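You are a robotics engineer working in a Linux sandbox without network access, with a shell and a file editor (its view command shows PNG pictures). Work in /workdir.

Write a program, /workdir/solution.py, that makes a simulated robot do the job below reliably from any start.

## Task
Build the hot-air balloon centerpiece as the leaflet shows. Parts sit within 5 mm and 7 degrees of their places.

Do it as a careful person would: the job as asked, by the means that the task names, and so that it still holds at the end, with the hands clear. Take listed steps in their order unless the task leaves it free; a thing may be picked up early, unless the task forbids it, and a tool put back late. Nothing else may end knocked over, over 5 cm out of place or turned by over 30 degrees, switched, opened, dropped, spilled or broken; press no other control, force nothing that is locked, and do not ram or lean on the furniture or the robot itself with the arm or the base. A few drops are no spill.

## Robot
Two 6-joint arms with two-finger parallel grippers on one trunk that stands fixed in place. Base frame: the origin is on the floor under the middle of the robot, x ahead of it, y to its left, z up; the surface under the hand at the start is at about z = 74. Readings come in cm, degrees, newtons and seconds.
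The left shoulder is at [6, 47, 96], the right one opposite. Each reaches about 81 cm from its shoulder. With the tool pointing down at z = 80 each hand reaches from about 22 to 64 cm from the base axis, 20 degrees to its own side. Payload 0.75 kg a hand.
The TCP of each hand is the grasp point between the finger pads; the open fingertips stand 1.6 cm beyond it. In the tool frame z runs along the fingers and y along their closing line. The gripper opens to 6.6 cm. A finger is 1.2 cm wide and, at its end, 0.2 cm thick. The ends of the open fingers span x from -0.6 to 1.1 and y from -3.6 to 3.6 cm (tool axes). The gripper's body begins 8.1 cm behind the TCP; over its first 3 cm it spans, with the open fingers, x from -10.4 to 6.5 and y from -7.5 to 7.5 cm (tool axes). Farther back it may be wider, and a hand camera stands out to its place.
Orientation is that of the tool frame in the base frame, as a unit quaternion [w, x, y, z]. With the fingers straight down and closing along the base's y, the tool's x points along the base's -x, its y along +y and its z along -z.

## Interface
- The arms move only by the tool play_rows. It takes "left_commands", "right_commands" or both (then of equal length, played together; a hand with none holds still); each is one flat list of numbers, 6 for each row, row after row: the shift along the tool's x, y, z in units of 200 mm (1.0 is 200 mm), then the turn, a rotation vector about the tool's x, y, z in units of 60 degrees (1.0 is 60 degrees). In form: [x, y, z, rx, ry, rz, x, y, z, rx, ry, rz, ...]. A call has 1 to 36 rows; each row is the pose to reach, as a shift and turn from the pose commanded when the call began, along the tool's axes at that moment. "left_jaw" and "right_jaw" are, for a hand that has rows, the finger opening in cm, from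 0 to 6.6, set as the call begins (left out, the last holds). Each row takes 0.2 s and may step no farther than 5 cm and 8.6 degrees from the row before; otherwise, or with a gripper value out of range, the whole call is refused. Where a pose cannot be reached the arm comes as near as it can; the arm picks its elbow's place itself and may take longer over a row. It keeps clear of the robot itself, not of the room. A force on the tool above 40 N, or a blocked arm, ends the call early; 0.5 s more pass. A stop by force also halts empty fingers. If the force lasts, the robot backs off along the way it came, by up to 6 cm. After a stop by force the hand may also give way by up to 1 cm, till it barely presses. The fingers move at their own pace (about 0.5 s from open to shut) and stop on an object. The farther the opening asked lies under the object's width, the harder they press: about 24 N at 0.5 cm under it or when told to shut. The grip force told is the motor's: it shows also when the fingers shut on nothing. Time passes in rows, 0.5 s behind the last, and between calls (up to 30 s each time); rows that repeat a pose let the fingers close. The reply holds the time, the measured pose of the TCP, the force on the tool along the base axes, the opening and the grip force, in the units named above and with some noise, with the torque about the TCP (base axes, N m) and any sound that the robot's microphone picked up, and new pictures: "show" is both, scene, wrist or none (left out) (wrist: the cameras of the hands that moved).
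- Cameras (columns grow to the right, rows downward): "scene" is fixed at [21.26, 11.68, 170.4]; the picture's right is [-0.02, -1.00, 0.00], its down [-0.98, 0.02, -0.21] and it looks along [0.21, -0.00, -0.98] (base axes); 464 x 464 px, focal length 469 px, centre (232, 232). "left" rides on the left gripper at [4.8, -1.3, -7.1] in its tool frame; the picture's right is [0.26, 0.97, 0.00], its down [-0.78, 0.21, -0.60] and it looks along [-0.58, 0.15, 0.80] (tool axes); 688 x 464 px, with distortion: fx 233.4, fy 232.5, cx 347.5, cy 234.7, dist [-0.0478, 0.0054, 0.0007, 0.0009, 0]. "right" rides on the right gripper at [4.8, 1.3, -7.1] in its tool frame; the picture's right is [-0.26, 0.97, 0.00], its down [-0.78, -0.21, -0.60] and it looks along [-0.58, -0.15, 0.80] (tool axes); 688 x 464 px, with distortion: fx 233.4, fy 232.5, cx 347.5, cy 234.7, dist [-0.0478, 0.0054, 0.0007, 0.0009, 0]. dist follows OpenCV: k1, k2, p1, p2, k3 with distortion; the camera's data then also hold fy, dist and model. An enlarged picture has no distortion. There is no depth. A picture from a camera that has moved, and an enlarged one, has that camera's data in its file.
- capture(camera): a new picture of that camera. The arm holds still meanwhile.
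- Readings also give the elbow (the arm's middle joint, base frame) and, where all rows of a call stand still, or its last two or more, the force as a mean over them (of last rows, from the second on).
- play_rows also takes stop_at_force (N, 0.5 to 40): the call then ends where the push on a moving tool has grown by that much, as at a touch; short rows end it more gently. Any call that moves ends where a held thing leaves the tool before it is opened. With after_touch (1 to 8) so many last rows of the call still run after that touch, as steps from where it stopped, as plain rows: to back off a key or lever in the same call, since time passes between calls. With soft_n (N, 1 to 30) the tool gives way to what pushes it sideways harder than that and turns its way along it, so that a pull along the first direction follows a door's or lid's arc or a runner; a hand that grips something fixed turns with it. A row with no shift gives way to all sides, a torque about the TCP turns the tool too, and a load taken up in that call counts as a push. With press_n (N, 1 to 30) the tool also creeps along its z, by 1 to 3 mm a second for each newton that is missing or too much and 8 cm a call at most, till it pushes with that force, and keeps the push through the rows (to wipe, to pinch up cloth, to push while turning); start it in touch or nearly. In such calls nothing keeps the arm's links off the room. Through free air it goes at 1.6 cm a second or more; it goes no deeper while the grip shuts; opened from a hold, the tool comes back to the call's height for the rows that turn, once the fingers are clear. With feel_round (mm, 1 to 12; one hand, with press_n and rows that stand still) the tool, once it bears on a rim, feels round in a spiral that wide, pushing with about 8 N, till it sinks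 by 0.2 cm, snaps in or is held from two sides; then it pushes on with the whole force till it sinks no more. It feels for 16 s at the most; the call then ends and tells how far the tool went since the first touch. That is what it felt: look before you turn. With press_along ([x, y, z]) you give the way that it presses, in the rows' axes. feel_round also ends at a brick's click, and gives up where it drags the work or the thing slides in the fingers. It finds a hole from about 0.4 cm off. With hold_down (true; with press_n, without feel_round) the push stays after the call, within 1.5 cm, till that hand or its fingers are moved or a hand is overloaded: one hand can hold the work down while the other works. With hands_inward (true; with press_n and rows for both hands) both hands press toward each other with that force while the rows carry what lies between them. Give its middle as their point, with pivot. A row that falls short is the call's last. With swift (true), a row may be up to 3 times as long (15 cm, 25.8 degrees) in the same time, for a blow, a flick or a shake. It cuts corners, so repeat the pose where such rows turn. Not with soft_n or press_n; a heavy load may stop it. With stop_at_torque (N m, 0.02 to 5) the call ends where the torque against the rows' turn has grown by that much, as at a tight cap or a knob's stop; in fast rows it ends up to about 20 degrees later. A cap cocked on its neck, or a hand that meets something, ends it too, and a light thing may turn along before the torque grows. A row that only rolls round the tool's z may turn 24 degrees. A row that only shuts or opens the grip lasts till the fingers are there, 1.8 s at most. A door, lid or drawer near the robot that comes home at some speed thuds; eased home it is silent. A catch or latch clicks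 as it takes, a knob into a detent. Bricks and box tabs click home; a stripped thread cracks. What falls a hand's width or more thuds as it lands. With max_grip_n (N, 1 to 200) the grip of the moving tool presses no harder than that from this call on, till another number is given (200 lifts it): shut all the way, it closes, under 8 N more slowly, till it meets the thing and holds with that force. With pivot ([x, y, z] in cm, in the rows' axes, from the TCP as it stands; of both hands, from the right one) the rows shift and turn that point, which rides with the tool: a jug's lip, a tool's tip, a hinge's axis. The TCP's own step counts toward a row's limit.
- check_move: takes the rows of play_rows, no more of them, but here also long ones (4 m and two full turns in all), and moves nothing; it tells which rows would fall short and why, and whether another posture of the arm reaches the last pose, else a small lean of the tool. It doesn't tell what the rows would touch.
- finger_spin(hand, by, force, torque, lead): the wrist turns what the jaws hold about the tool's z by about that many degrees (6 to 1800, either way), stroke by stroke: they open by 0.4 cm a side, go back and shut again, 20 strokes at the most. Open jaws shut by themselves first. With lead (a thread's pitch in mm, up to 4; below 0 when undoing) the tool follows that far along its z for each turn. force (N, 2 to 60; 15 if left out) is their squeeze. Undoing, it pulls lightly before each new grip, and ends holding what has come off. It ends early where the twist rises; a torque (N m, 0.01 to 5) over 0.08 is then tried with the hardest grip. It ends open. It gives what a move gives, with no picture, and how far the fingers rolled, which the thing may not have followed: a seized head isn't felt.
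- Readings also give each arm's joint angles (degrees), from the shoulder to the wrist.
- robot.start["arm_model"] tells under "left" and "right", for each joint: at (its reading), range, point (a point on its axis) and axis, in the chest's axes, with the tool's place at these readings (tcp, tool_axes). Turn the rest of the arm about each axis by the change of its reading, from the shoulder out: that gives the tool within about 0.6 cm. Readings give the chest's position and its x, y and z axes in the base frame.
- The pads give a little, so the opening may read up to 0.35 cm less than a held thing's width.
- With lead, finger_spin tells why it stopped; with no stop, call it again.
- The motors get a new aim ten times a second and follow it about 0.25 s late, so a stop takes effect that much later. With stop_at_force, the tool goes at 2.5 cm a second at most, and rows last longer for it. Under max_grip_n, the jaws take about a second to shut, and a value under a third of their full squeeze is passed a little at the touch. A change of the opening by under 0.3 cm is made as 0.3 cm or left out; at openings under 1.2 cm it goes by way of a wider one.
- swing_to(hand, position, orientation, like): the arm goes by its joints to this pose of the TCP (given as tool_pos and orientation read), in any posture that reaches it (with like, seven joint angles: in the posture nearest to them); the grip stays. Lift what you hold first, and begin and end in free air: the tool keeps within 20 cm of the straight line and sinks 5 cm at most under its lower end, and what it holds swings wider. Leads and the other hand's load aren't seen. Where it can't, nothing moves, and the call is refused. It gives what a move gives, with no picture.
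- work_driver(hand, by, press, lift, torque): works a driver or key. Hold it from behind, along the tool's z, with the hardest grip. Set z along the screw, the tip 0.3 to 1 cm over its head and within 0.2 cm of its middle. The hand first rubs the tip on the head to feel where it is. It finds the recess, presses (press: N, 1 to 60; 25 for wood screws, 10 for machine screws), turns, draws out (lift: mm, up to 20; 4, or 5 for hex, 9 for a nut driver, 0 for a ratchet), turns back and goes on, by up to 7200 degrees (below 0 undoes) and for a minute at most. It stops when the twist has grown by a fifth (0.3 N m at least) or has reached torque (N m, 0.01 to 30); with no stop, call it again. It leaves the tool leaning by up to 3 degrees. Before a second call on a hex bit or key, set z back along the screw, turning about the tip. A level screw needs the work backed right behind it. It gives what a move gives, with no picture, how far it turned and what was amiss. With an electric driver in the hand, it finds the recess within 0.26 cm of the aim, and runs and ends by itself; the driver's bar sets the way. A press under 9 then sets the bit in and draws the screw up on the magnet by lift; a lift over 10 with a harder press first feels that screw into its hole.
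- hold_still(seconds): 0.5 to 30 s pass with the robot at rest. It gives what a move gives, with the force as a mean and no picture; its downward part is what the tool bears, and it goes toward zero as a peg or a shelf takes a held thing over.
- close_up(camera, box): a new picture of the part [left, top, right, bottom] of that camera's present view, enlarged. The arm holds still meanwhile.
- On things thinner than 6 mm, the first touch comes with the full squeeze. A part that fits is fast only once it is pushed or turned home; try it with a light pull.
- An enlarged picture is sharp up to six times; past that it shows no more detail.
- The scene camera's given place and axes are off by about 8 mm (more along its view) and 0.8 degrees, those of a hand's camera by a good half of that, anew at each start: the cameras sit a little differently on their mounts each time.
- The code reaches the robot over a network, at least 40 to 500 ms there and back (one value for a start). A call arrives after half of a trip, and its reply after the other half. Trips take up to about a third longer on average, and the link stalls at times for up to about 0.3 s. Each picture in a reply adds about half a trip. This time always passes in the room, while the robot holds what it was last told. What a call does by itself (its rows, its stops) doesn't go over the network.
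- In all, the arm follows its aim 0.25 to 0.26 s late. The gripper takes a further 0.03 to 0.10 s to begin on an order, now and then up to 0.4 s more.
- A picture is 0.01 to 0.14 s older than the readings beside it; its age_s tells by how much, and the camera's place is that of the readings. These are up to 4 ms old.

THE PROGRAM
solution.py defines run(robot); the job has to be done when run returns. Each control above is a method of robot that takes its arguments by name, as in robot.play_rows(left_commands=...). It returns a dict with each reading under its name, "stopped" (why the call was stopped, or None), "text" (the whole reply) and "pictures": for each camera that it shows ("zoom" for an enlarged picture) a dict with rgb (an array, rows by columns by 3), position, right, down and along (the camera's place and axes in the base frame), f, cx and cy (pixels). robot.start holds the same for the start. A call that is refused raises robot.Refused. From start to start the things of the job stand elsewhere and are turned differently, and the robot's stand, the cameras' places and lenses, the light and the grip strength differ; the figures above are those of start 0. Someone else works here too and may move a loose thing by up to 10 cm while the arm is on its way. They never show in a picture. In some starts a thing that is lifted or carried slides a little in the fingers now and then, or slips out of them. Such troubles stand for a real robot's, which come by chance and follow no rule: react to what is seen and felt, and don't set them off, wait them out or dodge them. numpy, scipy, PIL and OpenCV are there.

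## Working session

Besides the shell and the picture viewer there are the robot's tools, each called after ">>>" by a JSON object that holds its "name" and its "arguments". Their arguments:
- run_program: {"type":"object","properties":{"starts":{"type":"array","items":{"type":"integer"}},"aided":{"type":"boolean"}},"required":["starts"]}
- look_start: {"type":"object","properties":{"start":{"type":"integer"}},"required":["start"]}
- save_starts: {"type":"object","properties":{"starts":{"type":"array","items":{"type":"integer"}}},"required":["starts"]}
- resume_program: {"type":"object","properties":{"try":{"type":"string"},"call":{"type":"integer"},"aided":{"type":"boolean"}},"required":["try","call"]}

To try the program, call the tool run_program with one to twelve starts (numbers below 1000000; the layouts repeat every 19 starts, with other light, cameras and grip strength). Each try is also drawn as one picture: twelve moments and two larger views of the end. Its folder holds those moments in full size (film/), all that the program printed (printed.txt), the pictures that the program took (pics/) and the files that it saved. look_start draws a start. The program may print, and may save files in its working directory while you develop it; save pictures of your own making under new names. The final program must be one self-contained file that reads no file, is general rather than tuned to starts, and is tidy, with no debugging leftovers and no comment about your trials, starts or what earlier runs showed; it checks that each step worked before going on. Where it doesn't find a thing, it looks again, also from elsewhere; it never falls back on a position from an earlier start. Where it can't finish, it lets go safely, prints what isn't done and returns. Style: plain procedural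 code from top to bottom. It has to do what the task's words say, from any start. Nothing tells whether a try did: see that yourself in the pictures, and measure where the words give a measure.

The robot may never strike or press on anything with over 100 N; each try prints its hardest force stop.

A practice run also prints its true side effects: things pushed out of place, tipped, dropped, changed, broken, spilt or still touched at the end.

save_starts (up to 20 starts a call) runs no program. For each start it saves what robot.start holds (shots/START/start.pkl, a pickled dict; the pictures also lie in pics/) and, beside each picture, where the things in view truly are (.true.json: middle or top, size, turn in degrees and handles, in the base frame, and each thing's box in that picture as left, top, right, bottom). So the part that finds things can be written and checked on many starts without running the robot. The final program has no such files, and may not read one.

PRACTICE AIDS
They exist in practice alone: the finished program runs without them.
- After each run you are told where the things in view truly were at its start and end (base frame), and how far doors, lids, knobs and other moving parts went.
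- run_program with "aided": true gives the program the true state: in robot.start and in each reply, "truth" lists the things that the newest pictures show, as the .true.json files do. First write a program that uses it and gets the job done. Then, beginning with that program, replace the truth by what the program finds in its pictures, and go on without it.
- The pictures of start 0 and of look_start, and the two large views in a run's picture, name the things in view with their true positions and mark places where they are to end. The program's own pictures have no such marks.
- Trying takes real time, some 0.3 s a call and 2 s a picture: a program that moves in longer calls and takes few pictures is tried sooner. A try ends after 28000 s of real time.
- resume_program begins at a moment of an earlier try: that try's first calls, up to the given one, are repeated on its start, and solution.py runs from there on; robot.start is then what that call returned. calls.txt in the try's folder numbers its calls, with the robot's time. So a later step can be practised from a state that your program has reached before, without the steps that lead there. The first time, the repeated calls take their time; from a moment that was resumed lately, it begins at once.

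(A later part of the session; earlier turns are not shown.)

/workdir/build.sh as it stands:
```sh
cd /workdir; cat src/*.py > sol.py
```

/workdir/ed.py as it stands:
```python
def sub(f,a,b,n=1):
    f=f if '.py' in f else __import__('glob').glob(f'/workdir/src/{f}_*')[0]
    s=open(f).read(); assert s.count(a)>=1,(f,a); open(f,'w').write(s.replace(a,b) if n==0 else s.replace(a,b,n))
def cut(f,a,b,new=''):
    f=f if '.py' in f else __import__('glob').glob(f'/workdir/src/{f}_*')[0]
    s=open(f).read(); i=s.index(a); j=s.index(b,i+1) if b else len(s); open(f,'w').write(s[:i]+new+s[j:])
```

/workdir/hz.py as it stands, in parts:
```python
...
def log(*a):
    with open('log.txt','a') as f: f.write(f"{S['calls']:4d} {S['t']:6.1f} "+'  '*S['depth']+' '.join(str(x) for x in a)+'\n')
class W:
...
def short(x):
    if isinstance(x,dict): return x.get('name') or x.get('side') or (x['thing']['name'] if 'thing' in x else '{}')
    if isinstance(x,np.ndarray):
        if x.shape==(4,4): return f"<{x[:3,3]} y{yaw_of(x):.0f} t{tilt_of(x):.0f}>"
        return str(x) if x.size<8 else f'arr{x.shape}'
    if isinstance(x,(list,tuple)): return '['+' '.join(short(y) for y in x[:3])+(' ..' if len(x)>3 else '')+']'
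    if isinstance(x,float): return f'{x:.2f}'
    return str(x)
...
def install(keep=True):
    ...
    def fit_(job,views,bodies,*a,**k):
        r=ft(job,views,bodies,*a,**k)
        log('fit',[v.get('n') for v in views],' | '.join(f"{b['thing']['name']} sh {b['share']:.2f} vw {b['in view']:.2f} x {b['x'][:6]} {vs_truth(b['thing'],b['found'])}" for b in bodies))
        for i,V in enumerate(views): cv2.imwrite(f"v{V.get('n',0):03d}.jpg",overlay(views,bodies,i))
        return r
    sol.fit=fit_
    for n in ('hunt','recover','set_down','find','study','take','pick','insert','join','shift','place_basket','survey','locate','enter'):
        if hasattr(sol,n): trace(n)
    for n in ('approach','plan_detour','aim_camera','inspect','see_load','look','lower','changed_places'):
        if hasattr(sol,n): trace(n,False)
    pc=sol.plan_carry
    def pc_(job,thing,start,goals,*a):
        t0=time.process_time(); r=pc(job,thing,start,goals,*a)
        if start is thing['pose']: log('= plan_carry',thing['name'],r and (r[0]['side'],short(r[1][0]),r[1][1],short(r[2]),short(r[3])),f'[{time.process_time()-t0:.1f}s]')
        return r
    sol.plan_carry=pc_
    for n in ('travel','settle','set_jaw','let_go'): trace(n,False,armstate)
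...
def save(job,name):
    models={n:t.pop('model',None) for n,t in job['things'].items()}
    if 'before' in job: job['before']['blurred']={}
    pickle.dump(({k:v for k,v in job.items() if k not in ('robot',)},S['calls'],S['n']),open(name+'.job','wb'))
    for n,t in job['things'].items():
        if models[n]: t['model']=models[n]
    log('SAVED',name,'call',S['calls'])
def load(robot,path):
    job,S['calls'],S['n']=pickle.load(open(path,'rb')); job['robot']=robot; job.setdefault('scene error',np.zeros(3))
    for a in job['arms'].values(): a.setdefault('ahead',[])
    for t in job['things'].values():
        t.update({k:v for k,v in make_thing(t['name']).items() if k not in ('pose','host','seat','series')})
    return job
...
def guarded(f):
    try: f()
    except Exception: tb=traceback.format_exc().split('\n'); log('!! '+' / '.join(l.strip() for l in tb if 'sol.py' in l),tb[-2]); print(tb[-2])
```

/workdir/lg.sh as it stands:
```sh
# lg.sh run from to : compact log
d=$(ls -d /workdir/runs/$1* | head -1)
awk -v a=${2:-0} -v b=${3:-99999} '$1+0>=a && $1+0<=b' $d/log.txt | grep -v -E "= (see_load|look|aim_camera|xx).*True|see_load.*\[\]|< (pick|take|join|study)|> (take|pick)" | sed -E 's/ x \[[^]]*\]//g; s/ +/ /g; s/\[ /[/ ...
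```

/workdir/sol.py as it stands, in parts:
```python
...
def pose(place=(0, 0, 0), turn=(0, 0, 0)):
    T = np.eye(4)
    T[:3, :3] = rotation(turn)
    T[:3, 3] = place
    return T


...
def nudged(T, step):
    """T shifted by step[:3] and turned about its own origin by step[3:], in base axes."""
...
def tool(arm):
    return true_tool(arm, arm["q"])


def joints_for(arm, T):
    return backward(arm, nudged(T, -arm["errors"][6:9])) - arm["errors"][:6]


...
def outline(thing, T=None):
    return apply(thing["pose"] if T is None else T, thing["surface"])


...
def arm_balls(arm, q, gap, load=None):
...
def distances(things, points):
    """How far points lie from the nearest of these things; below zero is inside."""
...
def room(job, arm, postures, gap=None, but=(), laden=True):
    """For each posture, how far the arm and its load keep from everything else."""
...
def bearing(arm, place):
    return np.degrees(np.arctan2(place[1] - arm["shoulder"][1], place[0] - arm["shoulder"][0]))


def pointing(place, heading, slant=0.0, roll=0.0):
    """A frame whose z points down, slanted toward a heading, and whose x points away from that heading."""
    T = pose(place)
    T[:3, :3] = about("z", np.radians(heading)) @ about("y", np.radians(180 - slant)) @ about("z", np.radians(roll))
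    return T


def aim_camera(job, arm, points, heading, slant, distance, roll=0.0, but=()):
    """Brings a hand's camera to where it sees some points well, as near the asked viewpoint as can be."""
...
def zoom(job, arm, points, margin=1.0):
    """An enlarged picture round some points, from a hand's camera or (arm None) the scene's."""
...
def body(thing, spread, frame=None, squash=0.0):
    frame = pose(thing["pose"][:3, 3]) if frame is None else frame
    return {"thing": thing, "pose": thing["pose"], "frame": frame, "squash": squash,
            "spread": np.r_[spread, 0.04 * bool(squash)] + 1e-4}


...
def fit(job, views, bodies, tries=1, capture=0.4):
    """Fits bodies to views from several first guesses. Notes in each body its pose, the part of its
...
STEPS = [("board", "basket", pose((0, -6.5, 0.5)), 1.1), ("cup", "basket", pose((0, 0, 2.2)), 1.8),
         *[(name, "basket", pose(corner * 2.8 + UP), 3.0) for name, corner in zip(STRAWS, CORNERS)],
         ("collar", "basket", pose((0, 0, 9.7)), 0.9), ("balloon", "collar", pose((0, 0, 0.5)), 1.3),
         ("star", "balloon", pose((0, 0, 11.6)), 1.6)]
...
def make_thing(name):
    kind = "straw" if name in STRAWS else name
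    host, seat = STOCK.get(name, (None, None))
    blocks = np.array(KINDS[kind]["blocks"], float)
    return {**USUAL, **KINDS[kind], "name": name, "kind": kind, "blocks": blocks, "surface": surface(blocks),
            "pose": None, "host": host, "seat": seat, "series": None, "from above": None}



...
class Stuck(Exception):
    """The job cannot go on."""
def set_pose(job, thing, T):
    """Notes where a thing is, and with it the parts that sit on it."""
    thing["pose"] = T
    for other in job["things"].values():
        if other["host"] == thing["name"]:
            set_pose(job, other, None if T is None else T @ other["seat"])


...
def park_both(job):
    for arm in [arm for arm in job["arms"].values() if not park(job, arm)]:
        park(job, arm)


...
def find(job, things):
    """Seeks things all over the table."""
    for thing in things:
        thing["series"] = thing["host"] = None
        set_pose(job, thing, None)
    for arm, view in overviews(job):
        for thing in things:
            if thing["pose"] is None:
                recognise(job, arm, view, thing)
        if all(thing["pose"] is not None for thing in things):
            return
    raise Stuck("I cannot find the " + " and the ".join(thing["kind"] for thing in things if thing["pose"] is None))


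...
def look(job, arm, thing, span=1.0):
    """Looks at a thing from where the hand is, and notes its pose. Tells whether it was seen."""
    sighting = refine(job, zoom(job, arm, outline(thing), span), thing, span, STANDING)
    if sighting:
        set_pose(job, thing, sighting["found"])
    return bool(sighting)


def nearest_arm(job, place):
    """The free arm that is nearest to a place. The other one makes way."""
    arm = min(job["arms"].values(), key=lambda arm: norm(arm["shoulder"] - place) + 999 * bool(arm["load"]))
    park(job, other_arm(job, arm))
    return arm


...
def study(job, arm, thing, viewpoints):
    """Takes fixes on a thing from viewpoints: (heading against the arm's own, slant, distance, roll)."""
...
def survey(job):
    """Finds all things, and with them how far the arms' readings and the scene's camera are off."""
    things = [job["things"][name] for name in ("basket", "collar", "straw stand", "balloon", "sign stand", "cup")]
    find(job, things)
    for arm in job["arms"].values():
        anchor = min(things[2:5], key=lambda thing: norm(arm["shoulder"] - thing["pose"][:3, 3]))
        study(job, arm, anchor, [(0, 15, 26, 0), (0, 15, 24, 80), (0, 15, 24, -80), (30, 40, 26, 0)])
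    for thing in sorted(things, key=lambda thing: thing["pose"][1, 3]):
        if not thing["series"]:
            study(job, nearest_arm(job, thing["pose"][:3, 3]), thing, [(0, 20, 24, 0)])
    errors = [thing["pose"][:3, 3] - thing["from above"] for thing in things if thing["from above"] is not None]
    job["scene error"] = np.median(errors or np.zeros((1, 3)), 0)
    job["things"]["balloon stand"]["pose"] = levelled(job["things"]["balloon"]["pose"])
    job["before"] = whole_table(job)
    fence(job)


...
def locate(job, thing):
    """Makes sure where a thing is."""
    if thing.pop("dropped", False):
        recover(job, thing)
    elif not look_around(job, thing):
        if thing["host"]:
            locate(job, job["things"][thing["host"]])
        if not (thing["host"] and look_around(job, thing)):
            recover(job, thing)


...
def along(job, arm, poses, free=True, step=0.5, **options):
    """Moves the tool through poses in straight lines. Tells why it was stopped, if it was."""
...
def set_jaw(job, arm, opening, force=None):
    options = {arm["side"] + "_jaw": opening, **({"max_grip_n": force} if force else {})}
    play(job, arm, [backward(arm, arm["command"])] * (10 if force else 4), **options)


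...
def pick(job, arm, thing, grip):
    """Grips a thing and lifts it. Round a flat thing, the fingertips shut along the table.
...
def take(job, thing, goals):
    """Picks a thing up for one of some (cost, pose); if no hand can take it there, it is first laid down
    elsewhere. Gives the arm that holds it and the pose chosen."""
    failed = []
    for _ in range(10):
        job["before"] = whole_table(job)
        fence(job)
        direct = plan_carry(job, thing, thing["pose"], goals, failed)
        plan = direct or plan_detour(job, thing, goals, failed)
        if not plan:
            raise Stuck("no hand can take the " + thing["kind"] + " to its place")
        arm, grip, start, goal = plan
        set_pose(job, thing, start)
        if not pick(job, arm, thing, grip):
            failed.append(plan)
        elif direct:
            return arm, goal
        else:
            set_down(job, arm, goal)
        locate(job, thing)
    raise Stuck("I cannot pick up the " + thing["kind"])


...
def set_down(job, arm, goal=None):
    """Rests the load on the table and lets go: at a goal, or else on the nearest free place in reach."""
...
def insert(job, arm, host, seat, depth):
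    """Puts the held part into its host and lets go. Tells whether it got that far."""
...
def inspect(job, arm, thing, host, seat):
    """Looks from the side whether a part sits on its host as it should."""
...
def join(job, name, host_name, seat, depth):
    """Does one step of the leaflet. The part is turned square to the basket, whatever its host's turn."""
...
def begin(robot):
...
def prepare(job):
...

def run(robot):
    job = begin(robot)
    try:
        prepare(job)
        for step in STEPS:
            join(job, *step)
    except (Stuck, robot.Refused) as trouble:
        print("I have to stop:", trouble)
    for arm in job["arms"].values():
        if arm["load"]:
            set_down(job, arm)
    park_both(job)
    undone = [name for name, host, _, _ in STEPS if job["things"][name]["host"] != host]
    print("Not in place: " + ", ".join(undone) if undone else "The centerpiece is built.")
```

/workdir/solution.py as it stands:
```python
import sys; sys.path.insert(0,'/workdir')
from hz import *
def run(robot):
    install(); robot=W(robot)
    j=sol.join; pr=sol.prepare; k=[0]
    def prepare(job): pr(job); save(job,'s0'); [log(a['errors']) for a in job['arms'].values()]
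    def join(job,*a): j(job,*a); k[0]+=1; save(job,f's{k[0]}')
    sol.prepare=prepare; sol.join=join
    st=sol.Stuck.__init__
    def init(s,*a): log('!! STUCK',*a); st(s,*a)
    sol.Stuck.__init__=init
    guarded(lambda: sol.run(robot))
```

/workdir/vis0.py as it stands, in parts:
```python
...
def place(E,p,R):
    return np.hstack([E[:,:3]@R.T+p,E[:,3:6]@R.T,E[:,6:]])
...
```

```bash
cd /workdir; sh lg.sh 029_start30 160 262 250 | head -90
```

```text
160 fit [70] collar 0.28 1.00 err [0.27 0.02 -0.01] yaw -1.0 tilt 0.0/0
160 fit [70] collar 1.00 1.00 err [-0.29 0.59 -0.02] yaw -1.0 tilt 0.2/0
160 < place_basket -> None 
160 SAVED s0 call 160
160 [-0.71 -0.49 0.22 1.92 2.26 -0.99 0.49 0.08 -0.11 -0.07 0.02 0.64 0.14 -0.13 0.02]
160 [-0.88 0.03 0.37 4.55 0.87 -0.64 0.89 -0.73 0.32 -0.28 0.2 0.29 0.09 -0.18 -0.01]
160 > join board basket <[0. -6.5 0.5] y0 t0> 1.10
161 fit [71] basket 1.00 1.00 err [-0.09 0.52 -0.01] yaw -1.0 tilt 0.3/0
162 fit [72] cup 0.98 1.00 err [-0.31 0.46 -0.] tilt 0.1/0
163 fit [73] collar 0.28 1.00 err [0.27 0.02 -0.01] yaw -1.0 tilt 0.0/0
163 fit [73] collar 1.00 1.00 err [-0.29 0.59 -0.02] yaw -1.0 tilt 0.2/0
164 = plan_carry board ('left', '<[-0.11 0. 5.52] y0 t165>', 0.3, '<[52.35 13.22 74.7] y-89 t0>', '<[31.4 -3.27 74.5] y-29 t0>') [0.1s]
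165 = travel left [31.77 44.44 65.24 12.32 61.01 -62.71] -> True at [52.33 13.8 84.35] F [-0.5, -0.6, 0.0] gap 2.21 
166 fit [75] board 0.85 0.86 err [-0.26 0.01 -0.01] yaw 0.8 tilt 0.1/0
167 = settle left <[52.22 14. 82.73] y-89 t165> True at [52.27 13.99 82.88] F [-3.2, 2.5, -0.4] gap 2.21 
170 = settle left <[52.23 13.33 80.21] y-89 t165> True at [52.28 13.28 80.15] F [0.7, -0.1, 0.2] gap 2.21 
171 fit [76] board 0.88 0.86 err [-0.23 0.01 0.03] yaw 0.8 tilt 0.1/0
171 = approach left board [<[-0.11 0. 5.52] y0 t165> 0.30 2.20] -> True 
172 = set_jaw left 0 20 -> None at [52.31 13.32 80.17] F [0.7, 0.1, -0.8] gap 0.29 
173 along <[52.31 13.32 84.17] y-88 t165> miss [-0.2 0.06 -0.76 0.31 0.76 -0.28] at [52.1 13.39 83.41] F [-0.7, 0.2, -1.2] gap 0.29 
173 > insert left basket <[0. -6.5 0.5] y0 t0> 1.10
174 = travel left [59.23 43.57 68.32 9.63 56.7 26.99] -> True at [33.06 -2.55 83.05] F [0.8, -1.3, 1.0] gap 0.29 
175 = travel right [60.14 -2.29 133.49 -3.41 15.52 -0.97] -> True at [26.21 -14.8 90.08] F [2.7, 2.2, -0.9] gap 4.0 
175 > enter left basket <[0. -6.5 1.6] y0 t0> [0.64 0.77 0.] right [0. 0. 0.]
177 fit [77, 78] board 0.68 0.68 err [-0.24 -0.06 -0.03] yaw 1.9 tilt 17.3/17 | basket 0.87 0.79 err [-0.34 -0.03 -0.07] yaw 0.8 tilt 0.1/0
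180 = settle left <[32.45 -2.87 81.5] y178 t166> [1.4 0.02 5.2] 0.15 3 -> True at [32.31 -2.74 81.21] F [-0.4, -0.2, -0.6] gap 0.29 
182 fit [79, 80] board 0.61 0.68 err [-0.25 -0.07 0.01] yaw 2.0 tilt 18.3/18 | basket 0.94 0.55 err [-0.31 -0.02 -0.06] yaw 0.7 tilt 0.1/0
184 = settle left <[32.47 -2.87 81.21] y179 t166> [1.4 0.02 5.21] 0.07 8 -> True at [32.44 -2.89 81.18] F [0.5, -1.7, -0.5] gap 0.29 
186 along <[31.36 -3.29 80.08] y-28 t165> miss [-0.02 -0.44 0.81 -0.85 -0.48 -0.59] at [31.34 -3.73 80.89] F [0.1, -0.2, 6.0] gap 0.29 
188 fit [81, 82] board 0.68 0.75 err [-0.15 -0.08 -0.02] yaw 1.2 tilt 0.8/1 | basket 0.86 0.71 err [-0.31 -0.04 -0.08] yaw 0.8 tilt 0.1/0
188 < enter -> False 
189 along <[31.32 -3.78 83.44] y-33 t164> miss [-0.09 0.24 -0.88 0.88 0.57 -0.07] at [31.22 -3.54 82.56] F [0.6, -3.3, -1.5] gap 0.29 
189 > enter left basket <[0. -6.5 1.6] y0 t0> [0.64 0.77 0.] right [-0.12 0.22 0.]
191 fit [83, 84] board 0.69 0.67 err [-0.21 -0.04 -0.] yaw 1.1 tilt 1.1/1 | basket 0.89 0.83 err [-0.3 -0.06 -0.04] yaw 0.7 tilt 0.2/0
192 = settle left <[32.45 -2.86 81.54] y-172 t166> [1.46 0.01 5.17] 0.15 3 -> True at [32.48 -2.78 81.45] F [0.9, -1.1, 0.1] gap 0.29 
194 fit [85, 86] board 0.67 0.68 err [-0.26 -0.03 -0.05] yaw 1.8 tilt 17.8/18 | basket 0.93 0.57 err [-0.32 -0.04 -0.07] yaw 0.8 tilt 0.1/0
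202 = settle left <[32.46 -2.88 81.19] y-174 t166> [1.48 0.02 5.17] 0.07 8 -> True at [32.44 -2.72 80.95] F [-0.2, 0.9, -1.4] gap 0.29 
204 along <[31.36 -3.04 80.06] y-29 t164> miss [0.33 -0.19 0.84 -0.73 -0.26 -0.15] at [31.68 -3.24 80.89] F [0.0, 1.0, 3.6] gap 0.29 
206 fit [87, 88] board 0.60 0.73 err [-0.22 -0.07 0.02] yaw 0.7 tilt 0.8/1 | basket 0.91 0.78 err [-0.31 -0.01 -0.06] yaw 0.7 tilt 0.1/0
206 < enter -> False 
207 along <[31.64 -3.26 83.44] y-33 t163> miss [-0.18 0.19 -0.41 0.4 0.6 0.15] at [31.46 -3.06 83.02] F [-0.2, -0.6, -0.8] gap 0.29 
207 > enter left basket <[0. -6.5 1.6] y0 t0> [0.64 0.77 0.] right [-0.29 0.15 -0.14]
209 fit [89, 90] board 0.73 0.67 err [-0.22 -0.02 0.04] yaw 0.9 tilt 0.6/0 | basket 0.86 0.92 err [-0.3 -0.05 -0.05] yaw 0.7 tilt 0.2/0
210 = settle left <[32.43 -2.86 81.55] y-173 t165> [1.45 0.02 5.19] 0.15 3 -> True at [32.47 -2.76 81.65] F [0.5, -0.4, -0.3] gap 0.29 
212 fit [91, 92] board 0.63 0.68 err [-0.27 -0.03 -0.06] yaw 2.0 tilt 17.9/18 | basket 0.93 0.58 err [-0.33 -0.03 -0.07] yaw 0.8 tilt 0.1/0
214 = settle left <[32.45 -2.88 81.19] y-175 t166> [1.48 0.02 5.17] 0.07 8 -> True at [32.41 -2.9 81.17] F [-1.1, 0.5, -0.4] gap 0.29 
216 along <[31.17 -3.02 79.92] y-29 t164> miss [-0.01 -0.55 0.96 -1.28 -0.27 -0.66] at [31.16 -3.57 80.88] F [0.0, -1.8, 6.9] gap 0.29 
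218 fit [93, 94] board 0.68 0.75 err [-0.14 -0.1 -0.05] yaw 1.2 tilt 1.1/1 | basket 0.88 0.71 err [-0.32 -0.03 -0.04] yaw 0.8 tilt 0.3/0
218 < enter -> False 
219 along <[31.12 -3.59 83.52] y-36 t163> miss [-0.04 0.18 -0.3 0.37 0.23 -0.11] at [31.08 -3.41 83.23] F [-1.1, 0.4, -0.8] gap 0.29 
220 = travel right [-9.74 -13.85 101.34 -4.55 91.23 2.03] -> True at [34.74 -52.85 107.52] F [-1.5, 0.4, -1.7] gap 4.0 
221 = travel left [76.35 43.69 73.06 -37.48 55.57 62.76] -> True at [29.65 -3.66 82.96] F [-0.8, 2.8, -0.6] gap 0.29 
222 = travel right [32.87 23.07 122.47 83.39 45.79 -102.88] -> True at [33.97 -12.75 85.45] F [0.8, 0.4, -0.4] gap 4.0 
222 > enter left basket <[0. -6.5 1.6] y0 t0> [-0.64 -0.77 0.] right [0. 0. 0.]
224 fit [95, 96] board 0.72 0.75 err [-0.19 -0.11 -0.04] yaw 2.5 tilt 17.8/18 | basket 0.92 0.99 err [-0.29 -0.09 -0.06] yaw 0.8 tilt 0.2/0
227 = settle left <[30.12 -3.8 81.51] y22 t148> [1.54 0.03 5.19] 0.15 3 -> True at [30.08 -3.85 81.49] F [1.1, -2.7, -0.1] gap 0.29 
229 fit [97, 98] board 0.70 0.81 err [-0.15 -0.04 0.] yaw 1.8 tilt 18.0/18 | basket 0.85 0.97 err [-0.27 -0.04 -0.11] yaw 0.8 tilt 0.3/0
234 = settle left <[30.12 -3.75 81.17] y23 t148> [1.53 0.02 5.2] 0.07 8 -> True at [30.14 -3.72 81.22] F [0.8, -1.9, -0.2] gap 0.29 
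236 along <[31.24 -3.33 80.06] y-29 t163> miss [-0.02 -0.25 0.84 -0.75 -0.51 0.16] at [31.22 -3.58 80.91] F [-1.9, 4.1, 2.6] gap 0.29 
238 fit [99, 100] board 0.68 0.80 err [-0.14 -0.03 -0.01] yaw 1.2 tilt 1.2/1 | basket 0.81 0.72 err [-0.25 -0.03 -0.08] yaw 0.9 tilt 0.3/0
238 < enter -> False 
239 along <[31.2 -3.62 83.45] y-31 t162> miss [0.08 0.06 0.04 -0.03 -0.13 0.2] at [31.28 -3.56 83.5] F [0.4, -1.7, -0.6] gap 0.29 
239 > enter left basket <[0. -6.5 1.6] y0 t0> [-0.64 -0.77 0.] right [-0.06 0.19 -0.14]
241 fit [101, 102] board 0.73 0.75 err [-0.16 -0.02 0.03] yaw 0.2 tilt 1.3/1 | basket 0.90 0.94 err [-0.28 -0.05 -0.05] yaw 0.8 tilt 0.3/0
244 = settle left <[30.1 -3.75 81.5] y22 t148> [1.52 0.03 5.19] 0.15 3 -> True at [30.1 -3.9 81.4] F [0.7, -1.5, -0.6] gap 0.29 
246 fit [103, 104] board 0.70 0.81 err [-0.13 -0.08 0.05] yaw 1.7 tilt 18.3/19 | basket 0.85 0.97 err [-0.26 -0.05 -0.07] yaw 0.7 tilt 0.3/0
247 = settle left <[30.12 -3.74 81.2] y22 t148> [1.54 0.02 5.19] 0.07 8 -> True at [30.14 -3.72 81.12] F [-0.1, 1.9, -0.2] gap 0.29 
249 along <[31.28 -3.13 79.95] y-29 t163> miss [-0.06 -0.03 0.08 -0.13 -0.22 0.02] at [31.22 -3.16 80.04] F [-1.4, 0.3, -0.2] gap 0.29 
251 fit [105, 106] board 0.68 0.66 err [-0.16 -0.1 -0.06] yaw 0.8 tilt 1.0/1 | basket 0.84 0.69 err [-0.24 -0.08 -0.05] yaw 0.2 tilt 0.4/0
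251 < enter -> True 
252 along <[31.23 -3.23 79.72] y-30 t163> miss [0.05 -0.03 0.18 -0.14 -0.21 0.14] at [31.28 -3.26 79.9] F [0.3, 0.2, 0.0] gap 0.29 
252 = lower left basket <[0. -6.5 1.6] y0 t0> 1.10 right -> True 
254 = set_jaw left 2.20 -> None at [31.32 -3.26 79.92] F [0.5, -2.9, 0.2] gap 2.2 
255 = let_go left -> None at [30.42 -2.64 84.6] F [0.1, -1.3, -0.4] gap 2.2 
255 < insert -> True [28.1s]
256 = travel right [-9.74 -13.85 101.34 -4.55 91.23 2.03] -> True at [34.75 -53.16 107.6] F [-2.7, 0.1, -2.4] gap 4.0 
257 = travel left [63.62 21.25 107.23 -3.48 19.54 3.43] -> True at [29.59 2.81 86.38] F [0.9, -1.9, -0.8] gap 2.2 
258 fit [107] board 0.88 0.82 err [-0.13 -0.12 -0.01] yaw 0.3 tilt 0.4/0 | basket 0.94 0.88 err [-0.17 -0.02 -0.03] yaw 0.6 tilt 0.2/0
258 fit [107] board 0.87 0.81 err [-0.13 -0.13 -0.02] yaw 0.3 tilt 0.4/0 | basket 0.94 0.88 err [-0.17 -0.02 -0.03] yaw 0.6 tilt 0.2/0
258 = inspect left board basket <[0. -6.5 0.5] y0 t0> -> True 
258 SAVED s1 call 258
258 > join cup basket <[0. 0. 2.2] y0 t0> 1.80
259 = travel left [-11.01 -12.31 99.69 -1.92 90.63 1.26] -> True at [34.9 52.28 108.36] F [-0.9, -0.7, -0.7] gap 2.2 
260 fit [108] cup 0.98 1.00 err [-0.32 0.46 -0.] tilt 0.1/0
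261 fit [109] collar 0.28 1.00 err [0.27 0.02 -0.01] yaw -1.0 tilt 0.0/0
261 fit [109] collar 1.00 1.00 err [-0.29 0.59 -0.02] yaw -1.0 tilt 0.2/0
262 = plan_carry cup ('right', '<[0.11 -0. 3.97] y180 t165>', 4.2, '<[37.19 -9.07 74.] y-107 t0>', '<[34.54 2.4 76.16] y-109 t0>') [1.4s]
```

```bash
cd /workdir; python3 - <<'E'
from ed import *
sub('70','''        study(job, arm, anchor, [(0, 15, 26, 0), (0, 15, 24, 80), (0, 15, 24, -80), (30, 40, 26, 0)])
''','''        study(job, arm, anchor, [(0, 15, 26, 0), (0, 15, 24, 80), (0, 15, 24, -80), (30, 40, 26, 0)])
        study(job, arm, things[0], [(0, 25, 24, 0)])
''')
sub('80','''        if not pick(job, arm, thing, grip):
            failed.append(plan)
        elif direct:
            return arm, goal
        else:
            set_down(job, arm, goal)
        locate(job, thing)
''','''        if not pick(job, arm, thing, grip):
            failed.append(plan)
        elif direct:
            return arm, goal
        else:
            set_down(job, arm, goal)
        if thing["dropped"] or not look(job, arm, thing):
            locate(job, thing)
''')
sub('75','''    if thing.pop("dropped", False):
        recover''','''    if thing["dropped"]:
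        recover''')
sub('75','''    thing["series"] = thing["host"] = None
    set_pose(job, thing, None)
    if not any(hunt''','''    thing.update(series=None, host=None, dropped=False)
    set_pose(job, thing, None)
    if not any(hunt''')
sub('50','''"series": None, "from above": None}''','''"series": None, "from above": None, "dropped": False}''')
cut('90','def run(robot)',None,'''def stand_back(job):
    """Looks at the whole piece from both sides. Gives the names of the parts that seem to be out of place."""
    things, views = [job["things"][name] for name in ["basket"] + [step[0] for step in STEPS]], []
    points = np.vstack([outline(thing) for thing in things])[::8]
    park_both(job)
    for arm in job["arms"].values():
        if aim_camera(job, arm, points, bearing(arm, points[0]), 66, 33, 0, things):
            views.append(dict(zoom(job, arm, points), drift=np.array([0.3, 0.3, 0.3, 0.3, 0.3, 0.3])))
    bodies = [body(thing, (0.15, 0.15, 0.1, 0.5, 0.5, 1)) for thing in things]
    if not views:
        return []
    fit(job, views, bodies, 4)
    return [each["thing"]["name"] for each in bodies if each["in view"] > 0.3 and each["share"] < 0.35]


def finish(job):
    """Checks the whole piece once more. The board and the star, which nothing covers, can be put in again."""
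    doubtful = stand_back(job)
    for name, host, seat, depth in STEPS:
        thing = job["things"][name]
        if name in doubtful and not inspect(job, nearest_arm(job, thing["pose"][:3, 3]), thing, job["things"][host], thing["seat"]):
            thing["host"] = None
            if name in ("board", "star"):
                locate(job, thing)
                join(job, name, host, seat, depth)
    if doubtful:
        park_both(job)


def run(robot):
    job = begin(robot)
    try:
        prepare(job)
        for step in STEPS:
            join(job, *step)
        finish(job)
    except (Stuck, robot.Refused) as trouble:
        print("I have to stop:", trouble)
        for arm in job["arms"].values():
            if arm["load"]:
                set_down(job, arm)
        park_both(job)
    undone = [name for name, host, _, _ in STEPS if job["things"][name]["host"] != host]
    print("Not in place: " + ", ".join(undone) if undone else "The centerpiece is built.")
''')
sub('hz.py',"for n in ('approach',","for n in ('stand_back','approach',")
E
sh build.sh; cat > tmp/p5.py <<'E'
import sys; sys.path.insert(0,'/workdir')
from hz import *
for st in (29,36,38):
    job=load(None,f'runs/029_start{st}/s9.job')
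    for a in job['arms'].values():
        o=np.sign(a['shoulder'][1]); a['q']=joints_for(a, pointing(a["shoulder"] + (29, 6 * o, 12), 12 * o))
    things=[job["things"][name] for name in ["basket"] + [step[0] for step in STEPS]]
    points = np.vstack([outline(thing) for thing in things])[::8]
    def fo(job,arm,path,*a,**k): arm['q']=path[-1]
    sol.follow=fo
    for arm in job['arms'].values():
        t0=time.time(); r=aim_camera(job, arm, points, bearing(arm, points[0]), 66, 33, 0, things)
        print(st,arm['side'],r,len(points),arm['q'],short(tool(arm)),room(job,arm,[arm['q']]),(distances(things,arm_balls(arm,arm['q'],6)[:,:3])-arm_balls(arm,arm['q'],6)[:,3]).min(),time.time()-t0)
E
python3 tmp/p5.py
```

```text
29 left True 98 [ 65.71 -29.47 141.72 -21.8   23.88  34.8 ] <[21.9  18.5  99.63] y-52 t134> [13.74] 14.985726095895096 0.21615052223205566
29 right True 98 [ 63.51 -24.53 138.46 -16.33  20.69  17.93] <[ 23.6  -17.34  99.7 ] y56 t134> [11.55] 16.87606279424023 0.18579435348510742
36 left True 98 [ 78.64 -25.53 139.43 -52.17  35.99  39.62] <[ 21.65  17.64 100.37] y-2 t131> [13.91] 15.320908678943029 1.3696634769439697
36 right True 98 [ 64.85 -28.9  142.02 -21.07  22.41  25.14] <[ 22.5  -19.48  99.58] y56 t134> [10.72] 18.948774113021717 0.20948290824890137
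38 left True 98 [ 61.9  -28.33 141.11 -14.32  25.95  22.39] <[21.57 18.88 99.76] y-53 t134> [13.81] 15.411690866151432 0.19945931434631348
38 right True 98 [ 62.74 -28.88 142.89 -13.19  18.29  18.41] <[ 23.28 -18.12  99.12] y57 t134> [10.71] 16.991588587647755 0.35135650634765625
```

```bash
cd /workdir; cat > tmp/drops2.py <<'E'
import sys; sys.path.insert(0,'/workdir')
from hz import *
def run(robot):
    install(); robot=W(robot)
    seed=int(abs(sum(robot.start['left_tool_pos'])*1000+sum(robot.start['right_tool_pos'])*777+robot.start['pictures']['scene']['position'][0]*1e4))+SALT
    rng=np.random.default_rng(seed); st=sol.Stuck.__init__
    def init(s,*a): log('!! STUCK',*a); st(s,*a)
    sol.Stuck.__init__=init
    todo=set(PLANS[seed%len(PLANS)]); log('!! PLAN',*todo)
    armed=[0]; fo=sol.follow; ca=sol.carry
    def carry(job,arm,T):
        if arm['load']['name'] in todo: armed[0]=2
        return ca(job,arm,T)
    def follow(job,arm,path,*a,**k):
        if armed[0]!=2 or not arm['load']: return fo(job,arm,path,*a,**k)
        armed[0]=0; todo.discard(arm['load']['name']); f=rng.uniform(0.1,0.85); n=max(1,int(len(path)*f)); fo(job,arm,path[:n])
        w=np.r_[rng.normal(size=2)*5,0]; Tt=nudged(tool(arm),np.r_[0,0,0.5,w]); sol.along(job,arm,[Tt])
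        log('!! DROP',arm['load']['name'],f'{f:.2f}',short(tool(arm)@arm['grip']))
        fo(job,arm,path[n:n+4] or path[-1:],**{arm['side']+'_jaw':6.6}); sol.set_jaw(job,arm,0,20)
        return 'dropped'
    sol.carry=carry; sol.follow=follow
    j=sol.join; pr=sol.prepare; k=[0]
    def prepare(job): pr(job); save(job,'s0')
    def join(job,*a):
        try: j(job,*a); log('!! OK',a[0])
        except Stuck as e:
            print(a[0],e)
            if a[0]!='board': save(job,'stuck'); raise
            for arm in job['arms'].values():
                if arm['load']: sol.set_down(job,arm)
            if job['things']['board']['pose'] is None: job['things']['board']['pose']=pose((60,40,74))
        k[0]+=1; save(job,f's{k[0]}')
    sol.prepare=prepare; sol.join=join
    guarded(lambda: sol.run(robot))
SALT=0
PLANS=[('board','star','basket'),('board','star','collar'),('board','star','collar'),('board','star','straw 4')]
E
cp tmp/drops2.py solution.py
```

```text
(no output)
```

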